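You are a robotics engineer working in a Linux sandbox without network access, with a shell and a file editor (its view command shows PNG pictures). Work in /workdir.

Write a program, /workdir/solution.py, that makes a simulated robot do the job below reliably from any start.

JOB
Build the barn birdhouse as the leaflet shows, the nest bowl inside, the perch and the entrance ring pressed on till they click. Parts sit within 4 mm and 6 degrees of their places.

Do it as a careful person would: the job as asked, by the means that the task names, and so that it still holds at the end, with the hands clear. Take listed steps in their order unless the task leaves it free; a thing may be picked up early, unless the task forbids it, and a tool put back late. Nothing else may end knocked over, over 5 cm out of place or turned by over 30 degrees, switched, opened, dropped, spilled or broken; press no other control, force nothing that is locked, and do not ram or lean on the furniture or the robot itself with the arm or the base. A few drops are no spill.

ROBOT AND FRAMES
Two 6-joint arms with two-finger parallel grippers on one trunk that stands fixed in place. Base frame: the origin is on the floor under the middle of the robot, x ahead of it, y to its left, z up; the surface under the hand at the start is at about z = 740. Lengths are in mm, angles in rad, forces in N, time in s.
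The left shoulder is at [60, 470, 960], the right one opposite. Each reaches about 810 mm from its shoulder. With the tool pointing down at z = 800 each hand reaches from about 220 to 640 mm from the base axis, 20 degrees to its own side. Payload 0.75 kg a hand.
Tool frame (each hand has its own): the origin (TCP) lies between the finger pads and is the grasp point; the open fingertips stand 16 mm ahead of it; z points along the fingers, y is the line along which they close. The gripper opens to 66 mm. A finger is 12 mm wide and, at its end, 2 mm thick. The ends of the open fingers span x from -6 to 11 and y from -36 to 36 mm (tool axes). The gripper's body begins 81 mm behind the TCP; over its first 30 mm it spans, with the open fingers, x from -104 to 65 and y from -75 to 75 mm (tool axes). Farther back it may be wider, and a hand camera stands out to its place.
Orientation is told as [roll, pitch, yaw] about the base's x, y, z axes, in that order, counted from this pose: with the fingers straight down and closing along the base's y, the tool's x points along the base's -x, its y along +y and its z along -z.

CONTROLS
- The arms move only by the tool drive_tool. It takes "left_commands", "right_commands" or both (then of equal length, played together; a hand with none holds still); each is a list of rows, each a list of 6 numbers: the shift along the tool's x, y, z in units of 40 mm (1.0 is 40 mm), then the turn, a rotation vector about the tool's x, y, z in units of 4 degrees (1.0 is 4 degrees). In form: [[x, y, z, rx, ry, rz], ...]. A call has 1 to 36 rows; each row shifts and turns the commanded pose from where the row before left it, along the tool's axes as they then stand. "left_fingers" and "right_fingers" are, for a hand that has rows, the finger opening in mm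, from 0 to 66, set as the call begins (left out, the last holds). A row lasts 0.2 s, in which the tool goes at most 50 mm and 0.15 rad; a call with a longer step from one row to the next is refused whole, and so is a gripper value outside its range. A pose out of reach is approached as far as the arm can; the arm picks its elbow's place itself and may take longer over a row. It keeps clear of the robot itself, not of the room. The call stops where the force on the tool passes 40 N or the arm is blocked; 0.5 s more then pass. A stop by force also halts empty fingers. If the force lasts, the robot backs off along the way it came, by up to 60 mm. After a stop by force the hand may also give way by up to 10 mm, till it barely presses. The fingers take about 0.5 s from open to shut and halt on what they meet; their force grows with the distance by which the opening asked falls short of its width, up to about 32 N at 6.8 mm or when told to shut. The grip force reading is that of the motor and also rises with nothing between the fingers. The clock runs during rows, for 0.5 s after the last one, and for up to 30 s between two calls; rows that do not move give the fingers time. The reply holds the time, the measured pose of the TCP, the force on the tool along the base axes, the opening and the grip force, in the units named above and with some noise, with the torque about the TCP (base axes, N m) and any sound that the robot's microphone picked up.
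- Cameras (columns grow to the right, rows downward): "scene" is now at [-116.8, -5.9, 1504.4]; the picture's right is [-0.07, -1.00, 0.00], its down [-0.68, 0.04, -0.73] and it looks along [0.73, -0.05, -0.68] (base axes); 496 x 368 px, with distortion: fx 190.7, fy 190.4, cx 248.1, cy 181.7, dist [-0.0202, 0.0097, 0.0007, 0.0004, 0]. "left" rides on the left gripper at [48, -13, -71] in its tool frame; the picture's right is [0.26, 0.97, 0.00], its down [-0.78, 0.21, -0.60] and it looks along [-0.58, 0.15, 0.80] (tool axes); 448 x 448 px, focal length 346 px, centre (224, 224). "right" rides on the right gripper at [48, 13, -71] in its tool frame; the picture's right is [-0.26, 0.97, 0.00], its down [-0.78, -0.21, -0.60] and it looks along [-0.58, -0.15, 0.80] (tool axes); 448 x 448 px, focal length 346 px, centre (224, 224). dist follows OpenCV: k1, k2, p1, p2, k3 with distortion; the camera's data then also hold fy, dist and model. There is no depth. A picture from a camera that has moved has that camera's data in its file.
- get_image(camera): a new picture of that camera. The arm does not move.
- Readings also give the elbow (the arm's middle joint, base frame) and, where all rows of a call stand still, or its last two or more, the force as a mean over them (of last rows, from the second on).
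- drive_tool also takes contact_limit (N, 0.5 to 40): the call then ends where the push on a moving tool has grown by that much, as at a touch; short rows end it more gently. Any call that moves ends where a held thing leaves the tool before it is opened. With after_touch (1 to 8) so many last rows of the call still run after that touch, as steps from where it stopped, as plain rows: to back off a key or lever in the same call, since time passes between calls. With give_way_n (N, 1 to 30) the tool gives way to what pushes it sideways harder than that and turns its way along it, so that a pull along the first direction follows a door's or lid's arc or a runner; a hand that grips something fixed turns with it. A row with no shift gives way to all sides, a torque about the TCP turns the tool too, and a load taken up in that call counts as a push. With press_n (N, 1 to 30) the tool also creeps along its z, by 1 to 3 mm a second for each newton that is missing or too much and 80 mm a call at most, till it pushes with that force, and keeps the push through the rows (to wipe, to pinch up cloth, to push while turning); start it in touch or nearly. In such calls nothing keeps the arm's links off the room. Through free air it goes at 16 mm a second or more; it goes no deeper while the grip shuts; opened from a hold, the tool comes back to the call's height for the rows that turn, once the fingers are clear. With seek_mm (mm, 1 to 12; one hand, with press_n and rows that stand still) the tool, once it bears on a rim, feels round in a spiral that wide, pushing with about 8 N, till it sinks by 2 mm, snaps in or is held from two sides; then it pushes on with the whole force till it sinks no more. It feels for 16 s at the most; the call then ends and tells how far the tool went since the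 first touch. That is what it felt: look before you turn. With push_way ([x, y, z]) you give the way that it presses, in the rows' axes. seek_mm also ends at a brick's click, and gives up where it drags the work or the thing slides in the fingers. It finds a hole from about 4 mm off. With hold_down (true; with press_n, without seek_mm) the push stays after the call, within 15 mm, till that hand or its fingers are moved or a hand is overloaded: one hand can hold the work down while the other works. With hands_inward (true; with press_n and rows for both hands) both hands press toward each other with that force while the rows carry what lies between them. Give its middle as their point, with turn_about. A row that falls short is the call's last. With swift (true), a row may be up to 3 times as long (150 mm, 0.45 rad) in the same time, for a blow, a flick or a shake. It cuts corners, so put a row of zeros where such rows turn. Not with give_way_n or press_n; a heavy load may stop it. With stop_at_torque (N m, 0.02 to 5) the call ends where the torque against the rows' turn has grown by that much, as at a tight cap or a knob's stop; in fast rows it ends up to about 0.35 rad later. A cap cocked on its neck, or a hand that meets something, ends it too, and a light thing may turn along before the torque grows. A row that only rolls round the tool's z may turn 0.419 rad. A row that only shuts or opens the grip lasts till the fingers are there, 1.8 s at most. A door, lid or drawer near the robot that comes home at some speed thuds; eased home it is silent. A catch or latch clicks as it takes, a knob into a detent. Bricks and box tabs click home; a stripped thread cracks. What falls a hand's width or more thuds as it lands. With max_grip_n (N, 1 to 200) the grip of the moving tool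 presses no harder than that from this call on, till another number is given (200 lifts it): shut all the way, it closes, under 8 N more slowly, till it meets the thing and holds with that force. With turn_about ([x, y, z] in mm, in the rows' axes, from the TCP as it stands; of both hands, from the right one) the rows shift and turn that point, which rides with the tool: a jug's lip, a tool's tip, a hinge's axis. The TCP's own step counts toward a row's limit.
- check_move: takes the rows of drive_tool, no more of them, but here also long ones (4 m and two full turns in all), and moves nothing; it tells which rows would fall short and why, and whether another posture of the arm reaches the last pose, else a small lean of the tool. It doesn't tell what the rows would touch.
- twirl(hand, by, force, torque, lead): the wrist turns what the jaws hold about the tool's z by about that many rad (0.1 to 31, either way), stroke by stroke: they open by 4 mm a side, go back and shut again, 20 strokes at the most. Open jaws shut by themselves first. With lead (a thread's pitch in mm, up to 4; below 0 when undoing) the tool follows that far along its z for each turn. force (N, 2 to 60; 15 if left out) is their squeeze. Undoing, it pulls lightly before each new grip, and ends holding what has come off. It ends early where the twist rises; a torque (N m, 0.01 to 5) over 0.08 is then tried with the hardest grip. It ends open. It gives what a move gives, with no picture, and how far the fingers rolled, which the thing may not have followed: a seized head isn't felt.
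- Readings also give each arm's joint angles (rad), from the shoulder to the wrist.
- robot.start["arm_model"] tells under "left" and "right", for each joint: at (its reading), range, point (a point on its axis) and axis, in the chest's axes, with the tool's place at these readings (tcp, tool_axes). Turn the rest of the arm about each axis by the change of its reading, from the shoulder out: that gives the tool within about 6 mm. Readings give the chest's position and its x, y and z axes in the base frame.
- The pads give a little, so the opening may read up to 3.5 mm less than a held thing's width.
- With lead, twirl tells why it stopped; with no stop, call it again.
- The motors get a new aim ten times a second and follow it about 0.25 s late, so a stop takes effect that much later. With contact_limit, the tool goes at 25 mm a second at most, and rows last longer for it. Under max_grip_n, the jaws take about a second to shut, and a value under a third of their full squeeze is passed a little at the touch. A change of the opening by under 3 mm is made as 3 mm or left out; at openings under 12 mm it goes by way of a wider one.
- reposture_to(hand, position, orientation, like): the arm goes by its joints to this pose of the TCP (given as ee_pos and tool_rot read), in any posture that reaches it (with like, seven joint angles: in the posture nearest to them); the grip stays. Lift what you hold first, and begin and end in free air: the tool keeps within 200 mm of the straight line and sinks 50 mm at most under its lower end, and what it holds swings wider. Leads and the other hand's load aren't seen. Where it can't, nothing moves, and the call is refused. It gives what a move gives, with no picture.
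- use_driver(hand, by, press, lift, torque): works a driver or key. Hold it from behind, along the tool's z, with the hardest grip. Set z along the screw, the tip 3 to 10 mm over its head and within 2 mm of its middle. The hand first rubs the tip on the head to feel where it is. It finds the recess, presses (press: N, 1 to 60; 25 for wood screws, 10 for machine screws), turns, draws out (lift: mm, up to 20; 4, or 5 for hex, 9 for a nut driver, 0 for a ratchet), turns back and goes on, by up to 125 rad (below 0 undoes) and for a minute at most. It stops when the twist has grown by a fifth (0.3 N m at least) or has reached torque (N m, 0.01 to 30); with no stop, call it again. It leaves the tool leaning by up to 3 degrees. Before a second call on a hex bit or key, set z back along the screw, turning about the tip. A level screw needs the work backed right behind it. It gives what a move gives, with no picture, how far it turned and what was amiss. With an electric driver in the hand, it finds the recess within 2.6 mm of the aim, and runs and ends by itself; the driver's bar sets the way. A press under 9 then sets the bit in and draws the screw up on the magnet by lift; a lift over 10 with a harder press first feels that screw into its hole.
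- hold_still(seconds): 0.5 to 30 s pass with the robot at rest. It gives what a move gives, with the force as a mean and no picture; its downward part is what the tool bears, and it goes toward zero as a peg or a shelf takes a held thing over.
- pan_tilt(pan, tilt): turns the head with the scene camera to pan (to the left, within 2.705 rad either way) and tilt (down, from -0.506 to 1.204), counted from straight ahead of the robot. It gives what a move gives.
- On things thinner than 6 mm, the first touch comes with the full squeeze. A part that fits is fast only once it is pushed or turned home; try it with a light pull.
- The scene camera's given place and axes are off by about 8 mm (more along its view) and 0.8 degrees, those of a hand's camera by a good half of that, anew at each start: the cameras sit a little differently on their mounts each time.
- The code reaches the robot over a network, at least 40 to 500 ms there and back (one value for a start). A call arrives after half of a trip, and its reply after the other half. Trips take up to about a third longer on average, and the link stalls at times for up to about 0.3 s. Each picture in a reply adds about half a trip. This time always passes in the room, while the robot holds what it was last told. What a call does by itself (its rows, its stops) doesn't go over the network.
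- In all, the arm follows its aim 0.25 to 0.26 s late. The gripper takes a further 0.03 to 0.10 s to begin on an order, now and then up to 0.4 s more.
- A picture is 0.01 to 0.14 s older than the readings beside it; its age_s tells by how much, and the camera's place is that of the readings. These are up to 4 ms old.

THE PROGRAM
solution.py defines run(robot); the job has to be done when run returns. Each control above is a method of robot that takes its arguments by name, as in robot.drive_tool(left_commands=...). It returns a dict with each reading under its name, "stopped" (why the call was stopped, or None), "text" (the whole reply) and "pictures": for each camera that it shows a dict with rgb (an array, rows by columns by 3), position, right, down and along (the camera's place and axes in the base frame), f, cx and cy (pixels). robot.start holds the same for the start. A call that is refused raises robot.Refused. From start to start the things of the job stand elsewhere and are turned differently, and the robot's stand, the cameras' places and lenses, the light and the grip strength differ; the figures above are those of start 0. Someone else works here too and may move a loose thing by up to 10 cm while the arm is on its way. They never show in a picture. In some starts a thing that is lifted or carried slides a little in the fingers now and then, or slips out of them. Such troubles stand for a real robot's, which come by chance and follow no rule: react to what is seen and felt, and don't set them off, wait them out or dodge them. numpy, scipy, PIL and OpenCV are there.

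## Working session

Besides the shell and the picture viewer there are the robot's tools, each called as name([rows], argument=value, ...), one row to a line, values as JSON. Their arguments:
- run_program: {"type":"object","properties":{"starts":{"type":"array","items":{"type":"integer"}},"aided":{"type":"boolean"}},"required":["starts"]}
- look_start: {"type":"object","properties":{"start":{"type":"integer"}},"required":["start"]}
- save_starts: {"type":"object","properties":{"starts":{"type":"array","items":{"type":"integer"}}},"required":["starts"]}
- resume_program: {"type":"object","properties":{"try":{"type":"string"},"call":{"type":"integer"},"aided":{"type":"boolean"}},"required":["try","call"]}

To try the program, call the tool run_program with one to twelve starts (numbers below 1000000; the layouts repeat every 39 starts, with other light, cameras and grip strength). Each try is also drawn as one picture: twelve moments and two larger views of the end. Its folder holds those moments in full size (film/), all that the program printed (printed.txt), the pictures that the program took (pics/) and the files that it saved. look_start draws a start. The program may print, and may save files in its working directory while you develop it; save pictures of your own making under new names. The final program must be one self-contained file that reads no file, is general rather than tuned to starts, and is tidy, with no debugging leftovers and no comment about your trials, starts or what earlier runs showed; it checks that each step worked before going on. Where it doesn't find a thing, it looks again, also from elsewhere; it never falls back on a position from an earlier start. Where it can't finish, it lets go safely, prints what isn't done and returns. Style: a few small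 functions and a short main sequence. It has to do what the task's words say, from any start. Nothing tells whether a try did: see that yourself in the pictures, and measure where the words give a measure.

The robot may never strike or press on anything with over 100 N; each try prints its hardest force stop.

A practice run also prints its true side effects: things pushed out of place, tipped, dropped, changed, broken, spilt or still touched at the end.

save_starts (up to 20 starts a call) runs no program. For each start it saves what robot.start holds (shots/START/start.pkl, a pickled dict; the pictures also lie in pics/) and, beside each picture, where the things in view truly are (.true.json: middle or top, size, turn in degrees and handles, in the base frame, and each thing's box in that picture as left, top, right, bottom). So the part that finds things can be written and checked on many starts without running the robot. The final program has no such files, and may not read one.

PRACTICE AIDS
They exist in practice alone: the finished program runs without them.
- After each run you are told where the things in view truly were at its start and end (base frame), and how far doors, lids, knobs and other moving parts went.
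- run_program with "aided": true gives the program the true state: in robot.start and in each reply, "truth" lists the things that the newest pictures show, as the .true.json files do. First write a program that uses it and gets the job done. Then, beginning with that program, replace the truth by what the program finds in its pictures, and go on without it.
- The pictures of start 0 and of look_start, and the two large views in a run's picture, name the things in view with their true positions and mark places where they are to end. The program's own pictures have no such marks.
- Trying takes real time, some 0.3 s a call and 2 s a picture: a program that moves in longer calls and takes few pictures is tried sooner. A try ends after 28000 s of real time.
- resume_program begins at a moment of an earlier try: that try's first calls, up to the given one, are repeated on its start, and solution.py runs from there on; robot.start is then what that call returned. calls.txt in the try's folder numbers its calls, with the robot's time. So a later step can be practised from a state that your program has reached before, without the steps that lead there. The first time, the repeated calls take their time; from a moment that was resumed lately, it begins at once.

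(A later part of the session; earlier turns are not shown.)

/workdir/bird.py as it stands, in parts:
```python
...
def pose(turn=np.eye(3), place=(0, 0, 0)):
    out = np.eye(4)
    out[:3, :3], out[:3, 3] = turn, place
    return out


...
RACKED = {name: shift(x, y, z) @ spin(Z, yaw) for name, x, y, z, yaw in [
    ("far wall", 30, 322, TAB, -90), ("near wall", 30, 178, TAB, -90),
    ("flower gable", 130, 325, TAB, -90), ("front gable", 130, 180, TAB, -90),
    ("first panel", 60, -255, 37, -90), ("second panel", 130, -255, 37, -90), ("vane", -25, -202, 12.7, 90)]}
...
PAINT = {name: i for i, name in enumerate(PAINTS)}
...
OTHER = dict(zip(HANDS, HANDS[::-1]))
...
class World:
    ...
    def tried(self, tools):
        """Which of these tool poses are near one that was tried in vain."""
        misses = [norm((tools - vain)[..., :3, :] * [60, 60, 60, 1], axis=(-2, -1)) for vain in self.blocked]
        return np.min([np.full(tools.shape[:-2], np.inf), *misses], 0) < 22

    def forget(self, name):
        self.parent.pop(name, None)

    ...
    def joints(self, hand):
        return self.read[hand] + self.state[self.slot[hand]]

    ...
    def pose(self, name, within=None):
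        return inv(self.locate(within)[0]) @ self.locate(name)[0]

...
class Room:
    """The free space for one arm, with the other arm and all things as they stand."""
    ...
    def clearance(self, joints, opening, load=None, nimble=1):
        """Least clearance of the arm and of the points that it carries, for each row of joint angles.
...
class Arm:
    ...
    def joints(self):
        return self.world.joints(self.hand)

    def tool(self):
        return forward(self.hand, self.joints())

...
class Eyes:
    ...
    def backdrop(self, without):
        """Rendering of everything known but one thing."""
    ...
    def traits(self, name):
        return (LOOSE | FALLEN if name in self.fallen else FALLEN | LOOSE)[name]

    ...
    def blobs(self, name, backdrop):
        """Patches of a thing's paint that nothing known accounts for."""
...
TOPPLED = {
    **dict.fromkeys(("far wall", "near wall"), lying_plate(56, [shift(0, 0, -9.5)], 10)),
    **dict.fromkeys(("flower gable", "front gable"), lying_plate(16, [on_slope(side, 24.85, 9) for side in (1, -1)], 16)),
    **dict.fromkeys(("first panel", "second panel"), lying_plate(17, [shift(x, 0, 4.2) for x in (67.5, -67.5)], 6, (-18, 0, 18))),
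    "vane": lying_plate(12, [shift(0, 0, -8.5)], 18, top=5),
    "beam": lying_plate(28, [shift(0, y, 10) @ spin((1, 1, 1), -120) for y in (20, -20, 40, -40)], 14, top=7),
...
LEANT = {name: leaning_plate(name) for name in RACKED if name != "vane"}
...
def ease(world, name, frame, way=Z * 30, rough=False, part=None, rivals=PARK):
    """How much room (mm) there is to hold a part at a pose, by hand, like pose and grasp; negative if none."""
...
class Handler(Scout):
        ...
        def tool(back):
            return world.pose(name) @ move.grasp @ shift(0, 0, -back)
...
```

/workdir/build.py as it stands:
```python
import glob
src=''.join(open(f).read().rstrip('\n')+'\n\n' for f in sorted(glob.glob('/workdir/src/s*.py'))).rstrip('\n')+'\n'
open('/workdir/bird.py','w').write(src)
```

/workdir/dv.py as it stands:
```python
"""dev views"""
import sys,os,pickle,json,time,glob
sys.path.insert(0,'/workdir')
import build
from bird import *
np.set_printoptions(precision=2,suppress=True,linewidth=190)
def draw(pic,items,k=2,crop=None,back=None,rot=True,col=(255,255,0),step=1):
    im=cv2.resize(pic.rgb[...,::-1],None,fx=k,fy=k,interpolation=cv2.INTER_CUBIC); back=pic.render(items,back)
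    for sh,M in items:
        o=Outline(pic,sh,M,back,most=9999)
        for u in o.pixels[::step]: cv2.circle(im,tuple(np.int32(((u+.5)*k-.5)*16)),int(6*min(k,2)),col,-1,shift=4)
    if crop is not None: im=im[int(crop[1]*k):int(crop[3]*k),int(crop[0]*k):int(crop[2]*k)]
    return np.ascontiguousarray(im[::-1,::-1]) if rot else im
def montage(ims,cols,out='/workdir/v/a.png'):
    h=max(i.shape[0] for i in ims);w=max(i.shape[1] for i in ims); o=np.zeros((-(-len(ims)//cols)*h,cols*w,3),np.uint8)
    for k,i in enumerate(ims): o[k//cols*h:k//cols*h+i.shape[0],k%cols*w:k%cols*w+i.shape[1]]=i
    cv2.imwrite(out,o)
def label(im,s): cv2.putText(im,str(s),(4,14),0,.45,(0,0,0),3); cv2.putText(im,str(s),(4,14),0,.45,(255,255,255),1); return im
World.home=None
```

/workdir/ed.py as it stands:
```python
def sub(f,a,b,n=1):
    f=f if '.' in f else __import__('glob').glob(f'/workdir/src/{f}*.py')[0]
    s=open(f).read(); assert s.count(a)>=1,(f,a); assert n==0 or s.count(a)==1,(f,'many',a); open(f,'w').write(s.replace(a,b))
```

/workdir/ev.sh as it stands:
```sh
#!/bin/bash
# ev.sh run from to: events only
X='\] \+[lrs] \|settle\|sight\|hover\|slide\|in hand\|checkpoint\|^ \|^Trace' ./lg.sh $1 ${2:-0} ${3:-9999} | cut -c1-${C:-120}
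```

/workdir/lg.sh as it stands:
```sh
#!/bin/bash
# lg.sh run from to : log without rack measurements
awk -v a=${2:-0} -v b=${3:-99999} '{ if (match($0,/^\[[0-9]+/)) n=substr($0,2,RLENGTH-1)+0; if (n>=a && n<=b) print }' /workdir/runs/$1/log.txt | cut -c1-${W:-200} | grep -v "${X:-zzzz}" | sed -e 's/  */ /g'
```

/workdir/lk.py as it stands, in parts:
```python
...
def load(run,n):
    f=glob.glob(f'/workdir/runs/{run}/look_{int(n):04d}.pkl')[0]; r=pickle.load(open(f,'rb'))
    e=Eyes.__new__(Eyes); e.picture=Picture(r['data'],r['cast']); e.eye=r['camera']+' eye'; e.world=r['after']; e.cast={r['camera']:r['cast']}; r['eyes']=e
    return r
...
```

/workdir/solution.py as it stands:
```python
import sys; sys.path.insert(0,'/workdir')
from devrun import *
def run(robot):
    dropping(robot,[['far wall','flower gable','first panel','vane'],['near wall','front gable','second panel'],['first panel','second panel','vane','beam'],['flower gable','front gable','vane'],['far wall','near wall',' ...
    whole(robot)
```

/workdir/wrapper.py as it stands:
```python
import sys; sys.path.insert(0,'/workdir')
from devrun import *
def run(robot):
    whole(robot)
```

```bash
cd /workdir && cp -r src src_c14 && cat devrun.py && python - <<'E'
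from ed import sub
sub('s8','''        if not rough and (value > 0).any():
            room = Room(world, hand, [name], rivals[OTHER[hand]])
            clear = room.clearance(joints[value > 0].reshape(-1, 6), part.opening, nimble=3)
            value[value > 0] = np.minimum(value[value > 0], clear.reshape(-1, 3).min(1))
        value[world.tried(tools)] = -1
''','''        within = value > -2
        if not rough and within.any():
            room = Room(world, hand, [name], rivals[OTHER[hand]])
            clear = room.clearance(joints[within].reshape(-1, 6), part.opening, nimble=3)
            value[within] = np.minimum(value[within], clear.reshape(-1, 3).min(1))
        value = np.where(world.tried(tools), np.minimum(value, -1), value)
''')
E
python build.py; ls runs/045_start200 | head -30; ls runs/045_start200/film; cat lk.py
```

```text
"""dev wrapper: logging, overlays, checkpoints"""
import sys,os,pickle,time,copy,traceback
sys.path.insert(0,'/workdir')
import bird, cv2; cv2.setNumThreads(1)
from bird import *
del run
np.set_printoptions(precision=2,suppress=True,linewidth=190)
class Proxy:
    def __init__(s,robot,n=0): s._r=robot; s.n=n; s.start=robot.start; s.Refused=robot.Refused; s.t=0; s.last=None
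    def __getattr__(s,k):
        f=getattr(s._r,k)
        def call(**kw):
            s.n+=1; r=f(**kw); s.t=r.get('time',s.t); s.last=r
            if r.get('stopped') or r.get('heard') or 'out of reach' in r.get('text',''): log('  !!',k,r.get('stopped'),r.get('heard'),r['text'][:260].replace('\n',' | '))
            if k!='get_image':
                h='left' if 'left_commands' in kw or kw.get('hand')=='left' else 'right'
                print(s.n,f'{s.t:.1f}',k,h,len(kw.get(h+'_commands',[])),np.round(r[h+'_ee_pos'],1),'F',np.round(r[h+'_ft_force'],0),'w',r[h+'_gripper_width'],'q',np.round(backward(h,read_pose(r,h)),3).tolist(),file=CALLF,flush=True)
            return r
        return call
P=[None]; SH=[0]
def log(*a):
    print(f'[{P[0].n} {P[0].t:.0f}s]',*a,file=LOGF,flush=True)
bird.log=log
def snap(world):
    w=copy.copy(world); w.state=world.state.copy(); w.cover=world.cover.astype(np.float64).copy()
    for k in ('parent','base','read','opening'): setattr(w,k,dict(getattr(world,k)))
    w.blocked=list(getattr(world,"blocked",[]))
    return w
_take=Eyes.take
def take(s,camera):
    _take(s,camera); SH[0]=P[0].n
    s.rec=dict(n=P[0].n,data=P[0].last['pictures'][camera],camera=camera,cast=s.cast[camera].copy(),before=snap(s.world),fits=[],truth=P[0].last.get('truth'),mount=s.mount)
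    dump(s)
def dump(s):
    s.rec['after']=snap(s.world); pickle.dump(s.rec,open(f'look_{s.rec["n"]:04d}.pkl','wb'))
Eyes.take=take
_measure=Eyes.measure
def measure(s,name,*a,**k):
    s.last=None; p0=s.world.pose(name,s.eye) if name in s.world.parent else None
    ok=_measure(s,name,*a,**k); f=s.last
    if f is not None:
        g=gap(p0,f.frame)
        log(f'    {s.eye[0]} {name}: {"ok" if ok else "NO"} q{f.quality:.2f} f{f.fill:.2f} n{f.count} s{f.surprise:.1f} d{g[0]:.1f}/{g[1]:.1f}'+(f' x{-s.scale}' if s.scale else ''))
        s.rec['fits'].append((name,f.frame,ok,f.quality)); dump(s)
    return ok
Eyes.measure=measure
_spot=Eyes.spot
def spot(s,name,*a,**k):
    t=time.time(); ok=_spot(s,name,*a,**k)
    if ok:
        F=s.world.pose(name); log(f'    {s.eye[0]} spot {name}: {F[:3,3].round(0)} yaw {np.degrees(np.arctan2(F[1,0],F[0,0])):.0f} ({time.time()-t:.1f}s)')
        s.rec['fits'].append((name,s.world.pose(name,s.eye),ok,0)); dump(s)
    return ok
Eyes.spot=spot
def checkpoint(b,tag=''):
    r=b.robot; b.robot=b.eyes.robot=None
    for a in b.arms.values(): a.robot=None
    pickle.dump(b,open(f'ck_{r.n:04d}.pkl','wb')); attach(b,r); log('== checkpoint',tag)
def attach(b,r):
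    b.robot=b.eyes.robot=r
    for a in b.arms.values(): a.robot=r
def begin(robot,n=0):
    global LOGF,CALLF
    CALLF=open('moves.txt','w'); LOGF=open('log.txt','w'); P[0]=Proxy(robot,n); return P[0]
def resume(robot,folder,n):
    r=begin(robot,n); b=pickle.load(open(f'/workdir/runs/{folder}/ck_{n:04d}.pkl','rb')); attach(b,r)
    for a in b.arms.values():
        if not hasattr(a,'sag'): a.sag=a.lags.mean(0); a.drag=DRAG; a.unladen=a.sag
    if not hasattr(b.world,"blocked"): b.world.blocked=[]
    if not hasattr(b.world,"home"): b.world.home=b.home
    if not hasattr(b,'places'): b.places={'floor':EYE,**{n:b.world.base[n] for n in b.world.known() if b.world.parent[n]=='floor'}}
    return b

def whole(robot,folder=None,n=0,upto=None,before=None):
    if folder: b=resume(robot,folder,n)
    else: b=Builder(begin(robot))
    try:
        if before: before(b)
        if not folder: b.survey(); checkpoint(b,'survey')
        for name in PARTS:
            if name in b.places and (name not in PINCHES or name in b.snapped): continue
            b.mount(name); checkpoint(b,name)
            if name==upto: print('UPTO',name); return
        b.return_board()
        print('ALL DONE',b.review())
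    except Exception as e: log(traceback.format_exc()); print('FAILED',repr(e))
    try: b.retire()
    except Exception as e: log(traceback.format_exc()); print('RETIRE FAILED',repr(e))

def dropping(robot,sets):
    """dev: lets parts fall somewhere on their first carry, once each"""
    rng=np.random.default_rng(int(abs(robot.start['pictures']['left']['rgb'].astype(int).sum()))); todo=set(sets[rng.integers(len(sets))])
    follow=Arm.follow
    def follow2(s,rows,fingers=None,free=True):
        if s.load in todo and free and len(rows)>8:
            name=s.load; todo.discard(name); k=int(rng.uniform(.1,.8)*len(rows))+1
            follow(s,rows[:k]); s.grip(PARTS[name].width+5); s.grip(0)
            log('DROPPED',name,k,len(rows),s.tool()[:3,3]); raise Lost(name)
        return follow(s,rows,fingers,free)
    Arm.follow=follow2; print('drops',todo)
calls.txt
ck_0067.pkl
ck_0182.pkl
ck_0211.pkl
ck_0261.pkl
film
film.png
log.txt
look_0004.pkl
look_0006.pkl
look_0008.pkl
look_0011.pkl
look_0014.pkl
look_0017.pkl
look_0020.pkl
look_0023.pkl
look_0026.pkl
look_0029.pkl
look_0032.pkl
look_0035.pkl
look_0037.pkl
look_0040.pkl
look_0042.pkl
look_0045.pkl
look_0047.pkl
look_0050.pkl
look_0052.pkl
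look_0054.pkl
look_0057.pkl
look_0059.pkl
00_0s.png
01_20s.png
02_56s.png
03_98s.png
04_133s.png
05_167s.png
06_214s.png
07_272s.png
08_335s.png
09_452s.png
10_580s.png
11_703s.png
"""lk.py run n[@name or @x0,y0,x1,y1] ... : overlays"""
from dv import *
def load(run,n):
    f=glob.glob(f'/workdir/runs/{run}/look_{int(n):04d}.pkl')[0]; r=pickle.load(open(f,'rb'))
    e=Eyes.__new__(Eyes); e.picture=Picture(r['data'],r['cast']); e.eye=r['camera']+' eye'; e.world=r['after']; e.cast={r['camera']:r['cast']}; r['eyes']=e
    return r
def show(r,k=1,name=None,crop=None,plain=False,which='after',size=440):
    e=r['eyes']; e.world=w=r[which]; pic=e.picture
    if name:
        M=[f[1] for f in r['fits'] if f[0]==name]; M=M[-1] if M else w.pose(name,e.eye)
        u=pic.project(carry(M,HULLS[name])).clip(0,448); c=(u.min(0)+u.max(0))/2; h=min(224,max((u.max(0)-u.min(0)).max()/2+10,20)); c=c.clip(h,448-h); crop=(*(c-h),*(c+h))
    if crop is not None: k=size/max(crop[2]-crop[0],crop[3]-crop[1])
    im=cv2.resize(pic.rgb[...,::-1],None,fx=k,fy=k,interpolation=cv2.INTER_CUBIC)
    fits={f[0]:f for f in r['fits']}
    for n in [] if plain else w.known():
        if n=='board': continue
        M=fits[n][1] if n in fits else w.pose(n,e.eye); col=(255,255,0) if n in fits and fits[n][2] else (255,0,255) if n in fits else (255,128,0)
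        for u in Outline(pic,SHAPES[n],M,e.backdrop(n),most=9999).pixels: cv2.circle(im,tuple(np.int32(((u+.5)*k-.5)*16)),int(5*min(k,2.5)),col,-1,shift=4)
    if crop is not None: im=im[int(crop[1]*k):int(crop[3]*k),int(crop[0]*k):int(crop[2]*k)]
    return label(np.ascontiguousarray(im if r['camera']=='scene' else im[::-1,::-1]),f"{r['n']} {r['camera']}")
if __name__=='__main__':
    run=sys.argv[1]; ims=[]; cols=3
    for a in sys.argv[2:]:
        if '_start' in a: run=a; continue
        if a.startswith('c='): cols=int(a[2:]); continue
        plain=a.endswith('!'); a=a.rstrip('!'); n,_,c=a.partition('@'); r=load(run,n)
        ims.append(show(r,plain=plain,name=c.replace('_',' ') if c and ',' not in c else None,crop=[float(v) for v in c.split(',')] if ',' in c else None))
    montage(ims,min(cols,len(ims)))
```

```bash
cd /workdir && ls runs/045_start200/look_02[78]* runs/045_start206/look_029*; python lk.py 045_start200 278 280 045_start206 296 298 c=2; for s in 211 208 203 210; do echo == $s; ./ev.sh 045_start$s | grep -v "spot score" | tail -16; done
```

```text
runs/045_start200/look_0271.pkl
runs/045_start200/look_0278.pkl
runs/045_start200/look_0280.pkl
runs/045_start200/look_0282.pkl
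runs/045_start206/look_0291.pkl
runs/045_start206/look_0294.pkl
runs/045_start206/look_0296.pkl
runs/045_start206/look_0298.pkl
== 211
[262 622s] gripped front gable 19.7 [ 0.69 -0.88 -0.78 -0.14 0.12 -0.22]
[264 625s] TROUBLE the fingers missed the front gable
[264 625s] plan front gable right 9.7 z [ 0.64 -0. -0.77]
[271 633s] gripped front gable 18.3 [ 1.54 -1.53 -0.42 -0.15 0.04 -0.22]
[273 637s] TROUBLE the fingers missed the front gable
[273 637s] plan front gable right 9.8 z [ 0.64 -0. -0.77]
[280 645s] gripped front gable 17.7 [-0.49 0.02 0.18 -0.04 0.06 0.48]
[282 649s] TROUBLE the fingers missed the front gable
[282 649s] plan front gable right 5.8 z [ 0.64 -0. -0.77]
[289 656s] gripped front gable 18.0 [-0.07 0.39 0.35 0.2 -0.1 0.35]
[291 660s] TROUBLE the fingers missed the front gable
[291 660s] plan front gable right 5.8 z [ 0.64 -0. -0.77]
[293 661s] TROUBLE the front gable is not where it was
[293 661s] Traceback (most recent call last):
bird.Lost: the front gable is not where it was

== 208
[547 1379s] nudge left [-1.45 -0.91 -1.01] [-0.41 -1. -0.57]
[548 1382s] nudge right [-0.85 -1.4 -2.41] [-0.25 -0.48 -1.52]
[550 1387s] off beam 0.0 0.0
[550 1387s] plan first panel right 3.4 z [-0.87 0. -0.5 ]
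[559 1410s] gripped first panel 6.8 [ 0.77 -0.04 0.2 -0.07 0.22 -0.11]
[563 1420s] !! drive_tool None thud time: 1420.1 | left_ee_pos: [252.4, 425.3, 1058.0] | left_tool_rot: [0.015, -0.178, 
[564 1422s] DROPPED first panel 18 24 [ 459.67 -105.86 953. ]
[564 1422s] TROUBLE the first panel is not where it was
[598 1543s] TROUBLE the first panel is not where it was
[628 1658s] TROUBLE the first panel is not where it was
[655 1749s] TROUBLE the first panel is not where it was
[683 1844s] TROUBLE the first panel is not where it was
[711 1941s] TROUBLE the first panel is not where it was
[711 1941s] Traceback (most recent call last):
bird.Lost: the first panel is not where it was

== 203
[244 582s] TROUBLE the flower gable is out of reach
[244 582s] plan flower gable right -15.0 z [ 0.64 -0. -0.77]
[244 582s] raising flower gable left -3.1 z [ 0.82 0.56 -0.14]
[244 582s] TROUBLE the flower gable is out of reach
[244 582s] plan flower gable right -15.0 z [ 0.64 -0. -0.77]
[244 582s] raising flower gable left -3.1 z [ 0.82 0.56 -0.14]
[244 582s] TROUBLE the flower gable is out of reach
[244 582s] plan flower gable right -15.0 z [ 0.64 -0. -0.77]
[244 582s] raising flower gable left -3.1 z [ 0.82 0.56 -0.14]
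[244 582s] TROUBLE the flower gable is out of reach
[244 582s] plan flower gable right -15.0 z [ 0.64 -0. -0.77]
[244 582s] raising flower gable left -3.1 z [ 0.82 0.56 -0.14]
[244 582s] TROUBLE the flower gable is out of reach
[244 582s] Traceback (most recent call last):
bird.Trouble: the flower gable is out of reach

== 210
[734 1529s] TROUBLE the beam is not where it was
[770 1643s] plan beam right -10.5 z [ 0. 0.71 -0.71]
[770 1643s] relay beam right 11.677673904219054 [ 454.95 -315.65 753.53]
[772 1653s] TROUBLE the beam is not where it was
[808 1766s] plan beam right -11.3 z [ 0. 0.71 -0.71]
[808 1766s] relay beam right 11.677603816711553 [ 454.94 -315.66 753.45]
[810 1777s] TROUBLE the beam is not where it was
[844 1886s] plan beam right -11.9 z [ 0. 0.71 -0.71]
[844 1886s] relay beam right 11.677581000786377 [ 454.94 -315.66 753.41]
[846 1895s] TROUBLE the beam is not where it was
[858 1928s] plan beam right -11.5 z [ 0. 0.71 -0.71]
[858 1928s] relay beam right 11.677520880558184 [ 454.94 -315.66 753.43]
[860 1940s] TROUBLE the beam is not where it was
[860 1940s] Traceback (most recent call last):
bird.Lost: the beam is not where it was
```

View /workdir/v/a.png

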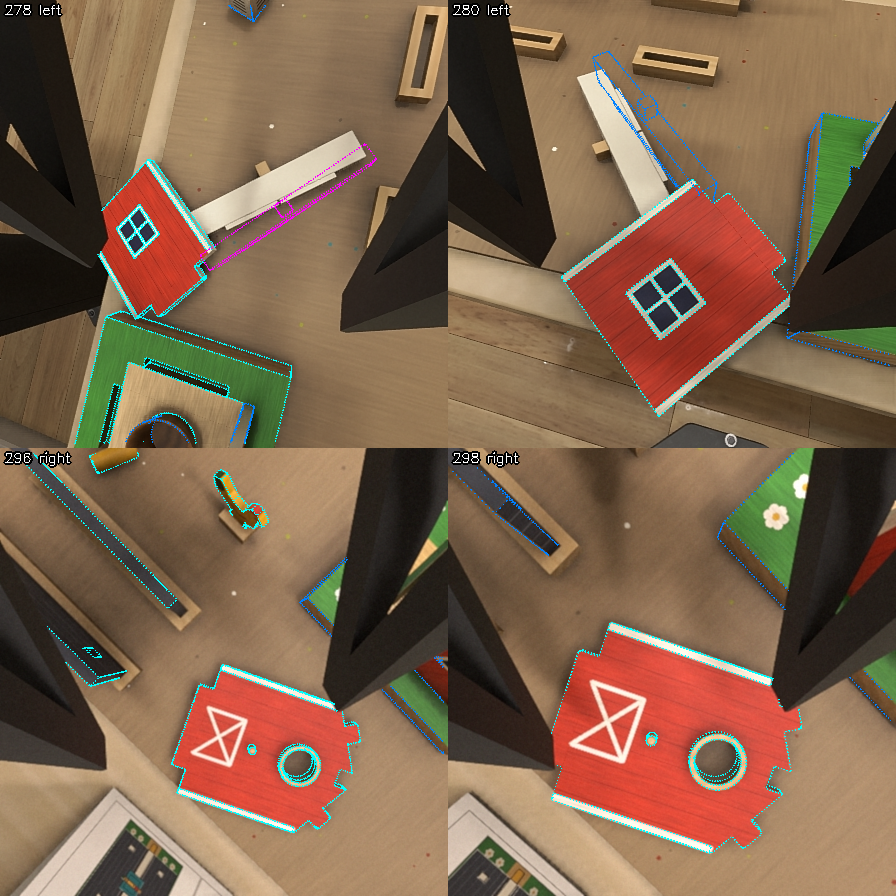

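```bash
cd /workdir && cat > t31.py <<'E'
"""t31.py run n name : raising options on a recorded world"""
from dv import *
import bird
bird.log=lambda *a: print('  log',*a)
args=sys.argv[1:]
for run,n,name in zip(args[::3],args[1::3],args[2::3]):
    name=name.replace('_',' ')
    w=pickle.load(open(f'runs/{run}/look_{int(n):04d}.pkl','rb'))['after']
    F=w.pose(name); print(run,name,F[:3,3].round(0),'y',F[:3,1].round(2),'z',F[:3,2].round(2),'board',w.pose(name,'board')[:3,3].round(0), w.parent[name])
    for kind,label in ((LEANT,'leant'),(TOPPLED,'top')):
        if name in kind:
            e=ease(w,name,F,part=kind[name]); r=ease(w,name,F,part=kind[name],rough=True)
            print('  ',label,e.max((1,2)).round(1),'rough',r.max((1,2)).round(1))
E
ls runs/045_start203/look_024* runs/045_start211/look_02[56]* ; python t31.py 045_start200 280 near_wall 045_start206 298 front_gable 045_start203 244 flower_gable
```

```text
runs/045_start203/look_0242.pkl
runs/045_start203/look_0244.pkl
runs/045_start211/look_0253.pkl
runs/045_start211/look_0255.pkl
runs/045_start211/look_0257.pkl
runs/045_start211/look_0259.pkl
runs/045_start211/look_0266.pkl
runs/045_start211/look_0268.pkl
045_start200 near wall [373. 128. 761.] y [-0.22 -0.06  0.97] z [-0.78  0.61 -0.14] board [-127.   98.   15.] None
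   leant [-4.  -4.7] rough [10.8 -4.7]
   top [ -0.8 -16.6] rough [ 11.9 -16.6]
045_start206 front gable [618. -72. 752.] y [-0.  0. -1.] z [-0.44  0.9   0.  ] board [ 118. -103.    4.] None
   leant [-2.7 -1.6] rough [-2.7 -0.3]
   top [ -5.3 -16.3] rough [ 10.3 -16.3]
045_start203 flower gable [638. 317. 765.] y [0.17 0.   0.99] z [ 0.55 -0.83 -0.09] board [139. 341.  16.] None
   leant [ -2. -15.] rough [  9.8 -15. ]
   top [ -5.2 -16.5] rough [ -5.2 -16.5]
```

```bash
cd /workdir && ls runs/045_start208/look_05[6-9]* runs/045_start210/look_077* | tr '\n' ' ' | sed 's/runs.045_start//g; s/.pkl//g'; echo; X='settle' ./lg.sh 045_start208 564 598 | grep "first panel"; python lk.py 045_start211 259 268 045_start210 770 772 c=2
```

```text
208/look_0561 208/look_0568 208/look_0570 208/look_0573 208/look_0575 208/look_0578 208/look_0580 208/look_0582 208/look_0585 208/look_0587 208/look_0590 208/look_0592 208/look_0595 208/look_0598 210/look_0770 210/look_0772 210/look_0774 210/look_0776 210/look_0779 
[564 1422s] DROPPED first panel 18 24 [ 459.67 -105.86 953. ]
[564 1422s] TROUBLE the first panel is not where it was
[568 1431s] spot score first panel 0.18
[570 1438s] spot score first panel 0.17
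[573 1448s] spot score first panel 0.15
[575 1452s] spot score first panel 0.15
[578 1465s] spot score first panel 0.15
[580 1469s] spot score first panel 0.16
[582 1473s] spot score first panel 0.21
[585 1486s] spot score first panel 0.15
[587 1490s] spot score first panel 0.15
[590 1500s] spot score first panel 0.37
[592 1520s] spot score first panel 0.21
[595 1534s] spot score first panel 0.15
[598 1543s] spot score first panel 0.24
[598 1543s] TROUBLE the first panel is not where it was
```

View /workdir/v/a.png

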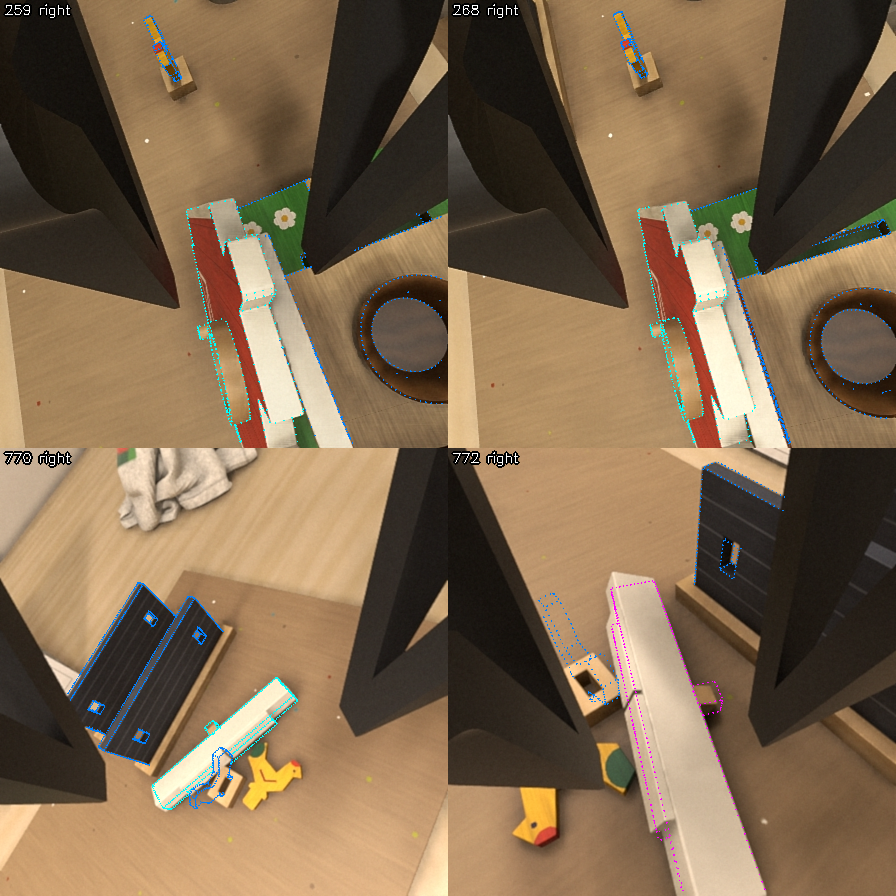

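```bash
cd /workdir && ls runs/045_start201/look_* | tail -90 | head -3;  ./ev.sh 045_start201 | grep DROPPED; ./ev.sh 045_start212 | grep DROPPED; python lk.py 045_start208 568 590 592 598 c=2
```

```text
runs/045_start201/look_0547.pkl
runs/045_start201/look_0548.pkl
runs/045_start201/look_0551.pkl
[120 319s] DROPPED far wall 17 22 [403.74 55.68 972.22]
[187 456s] DROPPED near wall 9 17 [343.84 103.63 918.7 ]
[631 1317s] DROPPED second panel 14 23 [ 338.29 -74.22 1012.91]
[182 455s] DROPPED near wall 7 19 [400.66 163.86 913.53]
[305 727s] DROPPED front gable 24 49 [ 445.2 75.22 1039.59]
[555 1283s] DROPPED second panel 13 22 [ 358.18 -77.65 1008.32]
```

View /workdir/v/a.png

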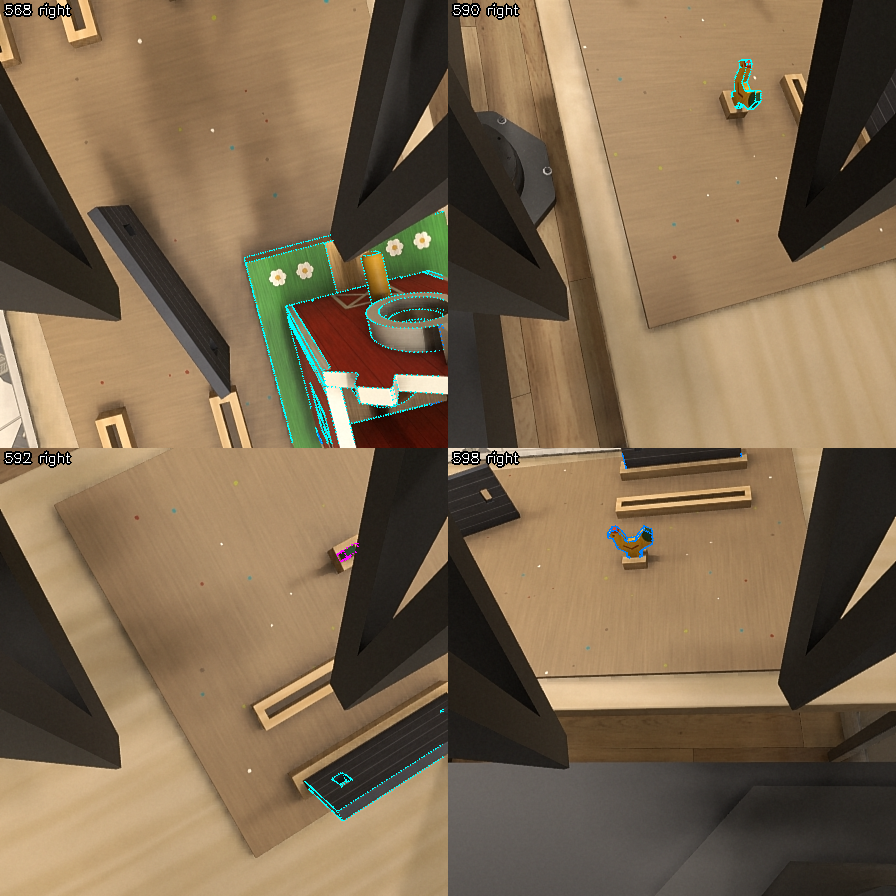

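```bash
cd /workdir && cat t30.py; sed -n 1,75p src/s3_vision.py; cat > t32.py <<'E'
from lk import *
import bird
bird.log=lambda *a: print('  log',*a)
run,name=sys.argv[1],sys.argv[2].replace('_',' ')
ims=[]
for n in sys.argv[3:]:
    r=load(run,n); e=r['eyes']; e.fallen={name}; e.world.forget(name)
    bd=e.backdrop(name); bl=e.blobs(name,bd); print(n,[(int(a),p.round()) for a,p,b in bl])
    cl=e.picture.classes; print({k:int((cl==v).sum()) for k,v in PAINT.items()})
    im=e.picture.rgb[...,::-1].copy(); im[cl==PAINT[e.traits(name)[0]]]=(255,0,0)
    for a,p,b in bl: im[b]=(0,255,0)
    ims.append(np.ascontiguousarray(im[::-1,::-1]))
montage(ims,min(2,len(ims)))
E
python t32.py 045_start208 first_panel 568 598
```

```text
"""t30.py run name n... : spot again on recorded pictures"""
from lk import *
import bird
bird.log=lambda *a: print(*a,end=' ')
np.set_printoptions(precision=2,suppress=True)
run,name=sys.argv[1],sys.argv[2].replace('_',' '); ims=[]
def one(n):
    r=load(run,n); e=r['eyes']; e.fallen={name}; e.world.forget(name); t=time.time()
    ok=e.spot(name); r['fits']=[]
    F=e.world.pose(name) if ok else EYE
    print(n,ok,carry(F,SHAPES[name].boxes[0].mean(0)).round(),'y',F[:3,1],'z',F[:3,2],round(time.time()-t),flush=True)
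    return show(r)
from multiprocessing import Pool
cv2.setNumThreads(1)
with Pool(6) as p: montage(p.map(one,sys.argv[3:]),3)

# ---------------------------------------------------------------- pictures

# Mean and spread of a paint's log brightness, log(red / green) and log(blue / green) on a face that looks up.
PAINTS = {
    "any": ((4.7, .17, -.25), (.8, .4, .4)),
    "board": ((4.85, .21, -.28), (.27, .045, .05)),
    "table": ((5.15, .15, -.26), (.25, .045, .06)),
    "wood": ((5.12, .19, -.33), (.32, .06, .08)),
    "white": ((5.36, .05, -.1), (.32, .05, .06)),
    "red": ((4.75, 1.05, -.33), (.35, .28, .16)),
    "green": ((4.65, -.49, -.74), (.33, .16, .18)),
    "teal": ((4.75, -.7, .02), (.33, .28, .11)),
    "deep": ((4.05, -.95, .06), (.4, .5, .15)),
    "yellow": ((4.92, .31, -1.08), (.33, .14, .3)),
    "ochre": ((4.2, .35, -.9), (.45, .2, .4)),
    "brown": ((4.48, .32, -.4), (.3, .09, .12)),
    "lining": ((4.3, .21, -.19), (.33, .07, .09)),
    "navy": ((4.38, .02, .05), (.33, .08, .12)),
    "shade": ((4.42, -.05, -.41), (.4, .3, .14)),
    "black": ((4.15, .05, -.07), (.38, .06, .08)),
}
PAINT = {name: i for i, name in enumerate(PAINTS)}
MEAN, SPREAD = np.array(list(PAINTS.values()), np.float32).transpose(1, 0, 2)
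PLAIN = np.array([PAINT[paint] for paint in "any board table white green teal yellow navy lining".split()]
                 + [PAINT[paint] + .5 for paint in "wood red teal yellow brown black".split()])
SIDELONG = np.float32([-.6, .08, -.09])


def expected(paint):
    """A paint's colour. The paint number's fraction grows as its face turns away from the light."""
    whole = np.asarray(paint).astype(int)
    return MEAN[whole] + SIDELONG * np.float32(2 * (paint - whole))[..., None]


def likeness(tint, paint):
    return np.exp(-.25 * (((tint - expected(paint)) / SPREAD[np.asarray(paint).astype(int)]) ** 2).sum(-1))


class Picture:
    """A camera's picture with its lens and the colour features."""

    def __init__(self, data, cast):
        self.rgb = data["rgb"]
        self.size = np.array(self.rgb.shape[1::-1])
        self.focal, self.centre = data["f"], np.array([data["cx"], data["cy"]]) - .5
        axes = np.c_[data["right"], data["down"], data["along"]]
        self.told = pose(Rotation.from_matrix(axes).as_matrix(), data["position"])
        self.light = ((self.rgb / 255) ** 2.2).astype(np.float32)
        red, green, blue = cv2.split(cv2.GaussianBlur(self.rgb.astype(np.float32), (0, 0), .7) + 8)
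        self.tint = np.log(np.dstack([(red + green + blue) / 3, red / green, blue / green])) - np.float32(cast)

    def classes(self):
        """The likeliest paint of each pixel."""
        odds = [likeness(self.tint, paint) ** 2 / SPREAD[int(paint)].prod() for paint in PLAIN]
        return PLAIN.astype(int)[np.argmax(odds, 0)]

    def project(self, points):
        return points[..., :2] / np.maximum(points[..., 2:], 3) * self.focal + self.centre

    def rays(self, pixels):
        flat = (np.asarray(pixels, float) - self.centre) / self.focal
        return np.concatenate([flat, np.ones_like(flat[..., :1])], -1)

    def inside(self, pixels, margin):
        return ((pixels > margin) & (pixels < self.size - 1 - margin)).all(-1)

    def render(self, items, onto=None):
        """Nearness (1 / depth) and paint of each pixel for shapes posed in the camera's frame."""
        near, paints = np.zeros((2, *self.size[::-1]), np.float32) if onto is None else np.array(onto)
        for shape, frame in items:
            for loops, paint in shape.faces:
                loops = [carry(frame, loop) for loop in loops]
                depths, pixels = loops[0][:, 2], [self.project(loop) for loop in loops]
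568 []
{'any': 1428, 'board': 104909, 'table': 9745, 'wood': 4612, 'white': 7210, 'red': 11498, 'green': 9813, 'teal': 16, 'deep': 0, 'yellow': 1036, 'ochre': 0, 'brown': 1392, 'lining': 7570, 'navy': 4693, 'shade': 0, 'black': 36782}
598 []
{'any': 89, 'board': 59756, 'table': 13711, 'wood': 17008, 'white': 1395, 'red': 32, 'green': 15, 'teal': 5, 'deep': 0, 'yellow': 662, 'ochre': 0, 'brown': 1164, 'lining': 4247, 'navy': 43695, 'shade': 0, 'black': 58925}
```

View /workdir/v/a.png

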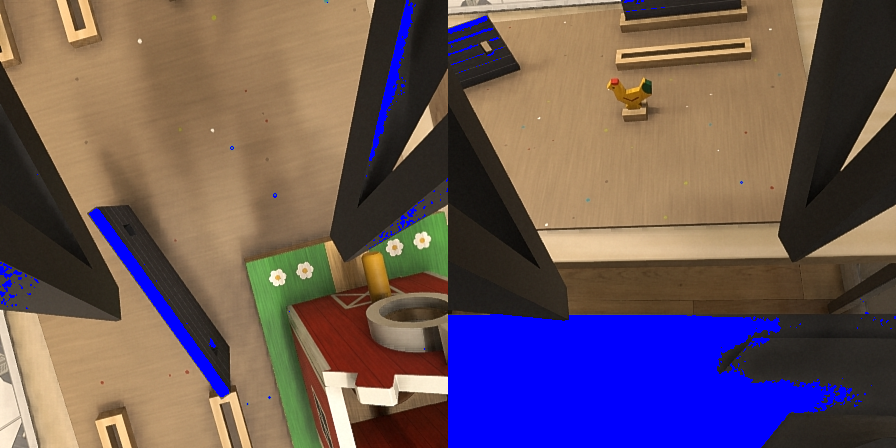

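```bash
cd /workdir && grep -n "classes" src/*.py; python - <<'E'
from ed import sub
sub('s7','''        mask = np.uint8((self.picture.classes == PAINT[paint]) & ~taken)
''','''        mask = np.uint8(np.isin(self.picture.classes, [PAINT[paint], PAINT[paint.replace("navy", "black")]]) & ~taken)
''')
E
python build.py; python t32.py 045_start208 first_panel 568 598 578 580; cp v/a.png v/b.png; python t30.py 045_start208 first_panel 568 573 575 578 580 582
```

```text
src/s3_vision.py:54:    def classes(self):
src/s7_eyes.py:125:        mask = np.uint8((self.picture.classes == PAINT[paint]) & ~taken)
568 [(5249, array([506., -79., 761.]))]
{'any': 1428, 'board': 104909, 'table': 9745, 'wood': 4612, 'white': 7210, 'red': 11498, 'green': 9813, 'teal': 16, 'deep': 0, 'yellow': 1036, 'ochre': 0, 'brown': 1392, 'lining': 7570, 'navy': 4693, 'shade': 0, 'black': 36782}
598 [(5695, array([545., -97., 761.]))]
{'any': 89, 'board': 59756, 'table': 13711, 'wood': 17008, 'white': 1395, 'red': 32, 'green': 15, 'teal': 5, 'deep': 0, 'yellow': 662, 'ochre': 0, 'brown': 1164, 'lining': 4247, 'navy': 43695, 'shade': 0, 'black': 58925}
578 [(6239, array([ 230., -186.,  761.])), (5141, array([ 532., -110.,  761.]))]
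{'any': 107, 'board': 121704, 'table': 14946, 'wood': 4396, 'white': 442, 'red': 72, 'green': 23, 'teal': 30, 'deep': 0, 'yellow': 936, 'ochre': 0, 'brown': 456, 'lining': 2559, 'navy': 6074, 'shade': 0, 'black': 48959}
580 [(2879, array([507., -94., 761.]))]
{'any': 793, 'board': 117870, 'table': 7618, 'wood': 3139, 'white': 16097, 'red': 599, 'green': 345, 'teal': 292, 'deep': 0, 'yellow': 898, 'ochre': 0, 'brown': 219, 'lining': 4453, 'navy': 11373, 'shade': 0, 'black': 37008}
spot score first panel 0.15 573 False [0. 0. 0.] y [0. 1. 0.] z [0. 0. 1.] 0
spot score first panel 0.2 582 False [0. 0. 0.] y [0. 1. 0.] z [0. 0. 1.] 1
spot score first panel 0.15 575 False [0. 0. 0.] y [0. 1. 0.] z [0. 0. 1.] 1
spot score first panel 0.15 578 False [0. 0. 0.] y [0. 1. 0.] z [0. 0. 1.] 1
spot score first panel 0.16 580 False [0. 0. 0.] y [0. 1. 0.] z [0. 0. 1.] 1
spot score first panel 0.96 568 True [497. -84. 783.] y [0.94 0.34 0.  ] z [-0. -0.  1.] 14
```

View /workdir/v/b.png

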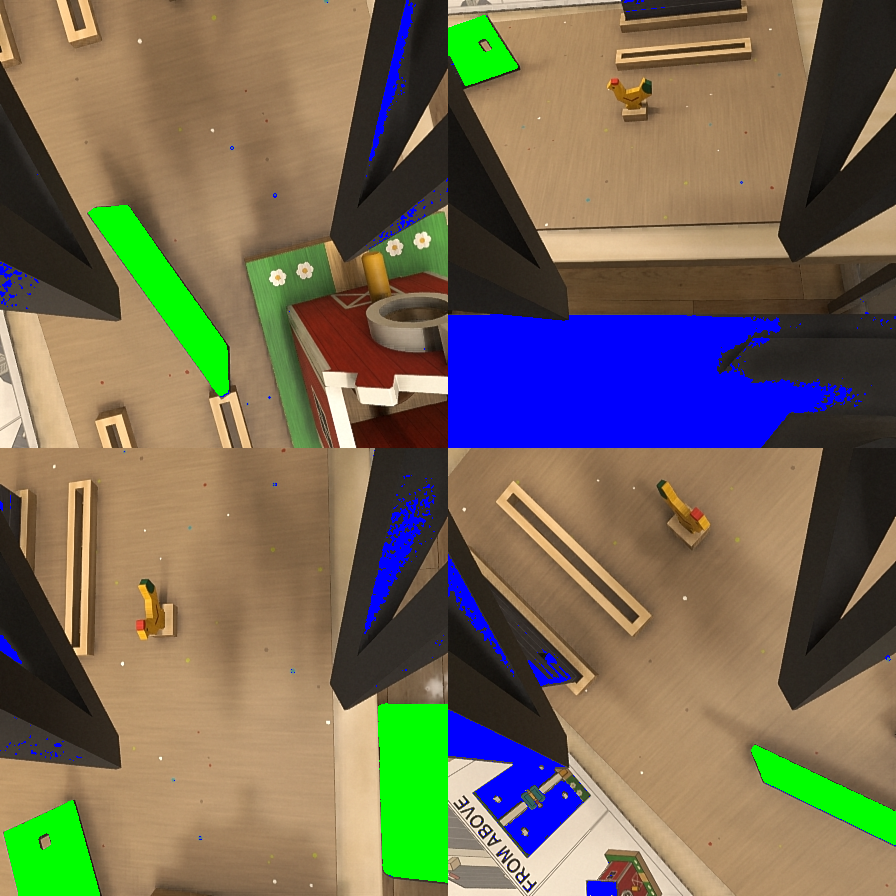

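```bash
cd /workdir && ls runs/045_start201/look_06[34]* runs/045_start212/look_05[567]* | tr '\n' ' ' | sed 's/runs.045_start//g; s/.pkl//g'; python - <<'E'
import cv2,numpy as np,glob
ims=[]
for s in (201,212,205,204):
    im=cv2.imread(f'/workdir/runs/045_start{s}/film.png'); print(im.shape)
    f=sorted(glob.glob(f'/workdir/runs/045_start{s}/film/*'))
    print([x.split('/')[-1] for x in f[-3:]])
E
grep -n "" runs/045_start201/printed.txt | tail -5
```

```text
201/look_0635 201/look_0637 201/look_0640 201/look_0642 201/look_0645 201/look_0647 212/look_0552 212/look_0559 212/look_0561 212/look_0564 212/look_0566 212/look_0569 212/look_0571 212/look_0574 212/look_0576 212/look_0578 (1000, 1280, 3)
['09_1269s.png', '10_1488s.png', '11_1754s.png']
(1000, 1280, 3)
['09_1238s.png', '10_1527s.png', '11_1731s.png']
(1000, 1280, 3)
['09_1465s.png', '10_1807s.png', '11_2143s.png']
(1000, 1280, 3)
['09_1425s.png', '10_1675s.png', '11_2022s.png']
6:second panel: the second panel is not where it was
7:second panel: the second panel is not where it was
8:second panel: the second panel is not where it was
9:second panel: the second panel is not where it was
10:FAILED Lost('the second panel is not where it was')
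```

```bash
cd /workdir && python lk.py 045_start201 635 642 645 045_start212 559 566 569 c=3
```

```text
(no output)
```

View /workdir/v/a.png

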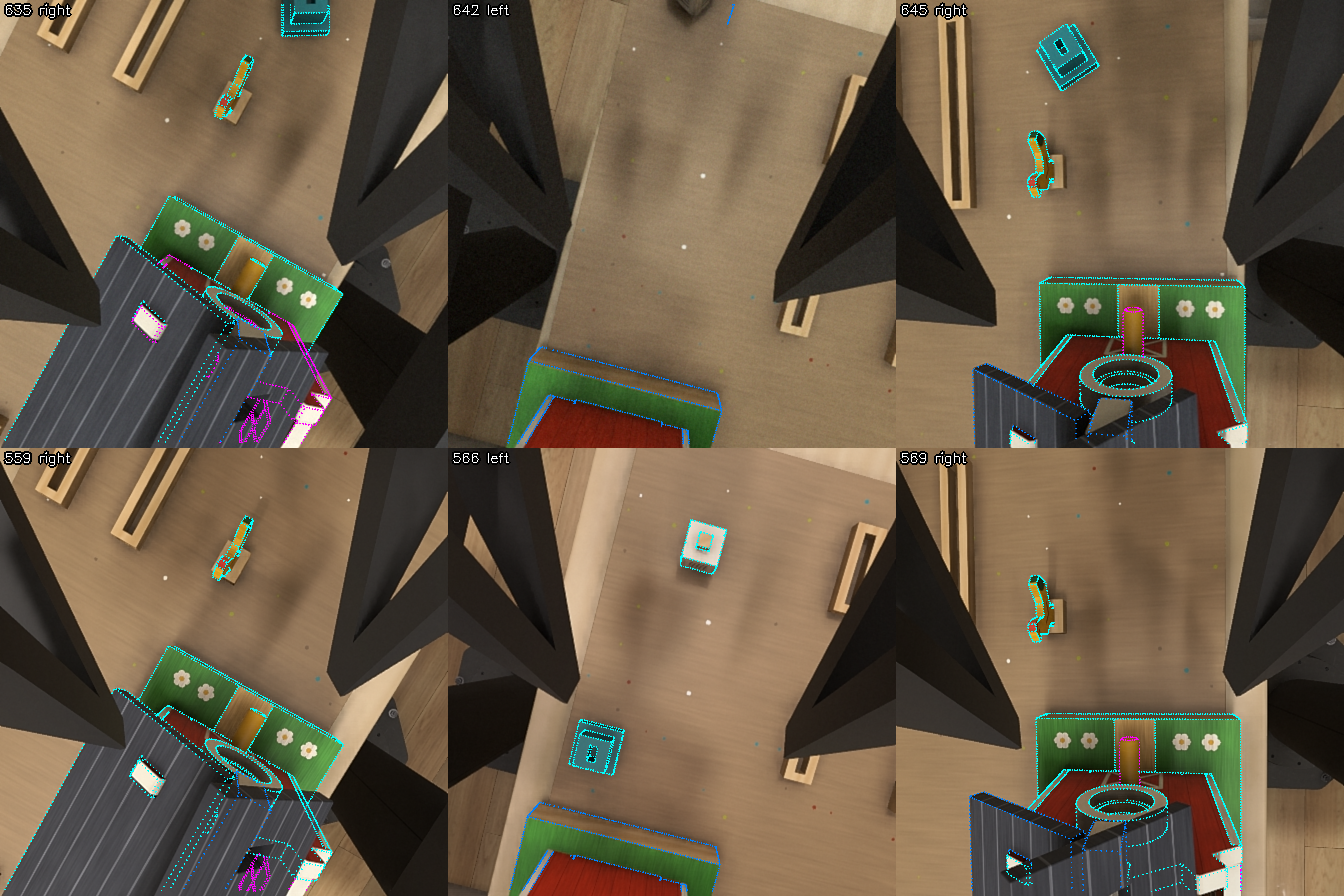

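```bash
cd /workdir && for d in runs/0{29,30,31,32,33,36,37,39,41,44}_*; do [ -f $d/log.txt ] || continue; if grep -q DROPPED $d/log.txt; then continue; fi; n=$(grep -c "thud\|left the\|slipped" $d/log.txt); if [ $n -gt 0 ]; then echo "$(basename $d) $(grep -m1 -A1 "thud\|left the\|slipped" $d/log.txt | cut -c1-90 | tr '\n' ' ') => $(tail -1 $d/printed.txt | cut -c1-60)"; fi; done; ls -d runs/0{29,30,31,32,33,34,36,37,39,41,44}_* | wc -l; df -h /workdir | tail -1
```

```text
032_start139 [71 218s]   !! drive_tool stopped in row 4 (right hand): the held thing left the tool; the [73 233s] TROUBLE the floor is not where it was  => ALL DONE []
033_start187 [98 299s]   !! drive_tool stopped in row 5 (right hand): the held thing left the tool; the [98 299s] TROUBLE the right arm was stopped  => ALL DONE []
033_start190 [446 991s]   !! drive_tool stopped in row 5 (right hand): the held thing left the tool; th [450 1006s]     l floor: ok q0.38 f0.44 n199 s0.8 d0.4/0.2  => FAILED Lost('the first panel is not where it was')
039_start248 [414 922s]   !! drive_tool None thud, thud, thud time: 922.5 | left_ee_pos: [290.4, 279.8, [414 922s] TROUBLE the fingers missed the beam  => FAILED Lost('the beam is not where it was')
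039_start252 [101 315s]   !! drive_tool stopped in row 21 (right hand): the held thing left the tool; t [101 315s] TROUBLE the floor is not where it was  => FAILED Lost('the floor is not where it was')
039_start258 [67 211s]   !! drive_tool stopped in row 18 (left hand): the held thing left the tool; the [67 211s] TROUBLE the floor is not where it was  => ALL DONE []
041_start266 [79 256s]   !! drive_tool stopped in row 1 (right hand): the held thing left the tool; the [79 256s] TROUBLE the right arm was stopped  => ALL DONE []
044_start270 [166 417s]   !! drive_tool stopped in row 7 (left hand): the held thing left the tool; the [166 417s] TROUBLE the far wall is not where it was  => FAILED Lost('the far wall is not where it was')
044_start316 [607 1374s]   !! drive_tool stopped in row 8 (right hand): the held thing left the tool; t [607 1374s] TROUBLE the second panel is not where it was  => FAILED Trouble('the second panel is out of reach')
113
/dev/vda        252G   34G   49G  41% /
```

```bash
cd /workdir && python - <<'E'
from ed import sub
sub('sa','''        if abs(width - part.width + 1) > 5:
            arm.let_go''','''        if abs(width - part.width + 1) > 5:
            world.blocked.append(tool(0))
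            arm.let_go''')
sub('s7','''a plate or a fallen floor may lean on something."""''','''a plate, or a fallen floor or beam, may lean on something."""''')
sub('s7','''if name in RACKED or name == "floor" and name in self.fallen:''','''if name in RACKED or name in self.fallen & {"floor", "beam"}:''')
E
python build.py; python t30.py 045_start210 beam 770 772 808; cp wrapper.py solution.py
```

```text
spot score beam 0 772 False [ 0.  0. 12.] y [0. 1. 0.] z [0. 0. 1.] 0
spot score beam 0.81 770 True [ 488. -294.  759.] y [ 0.37  0.93 -0.01] z [ 0.9  -0.37 -0.23] 3
spot score beam 0.92 808 True [ 490. -294.  758.] y [0.36 0.93 0.03] z [ 0.87 -0.32 -0.38] 3
```

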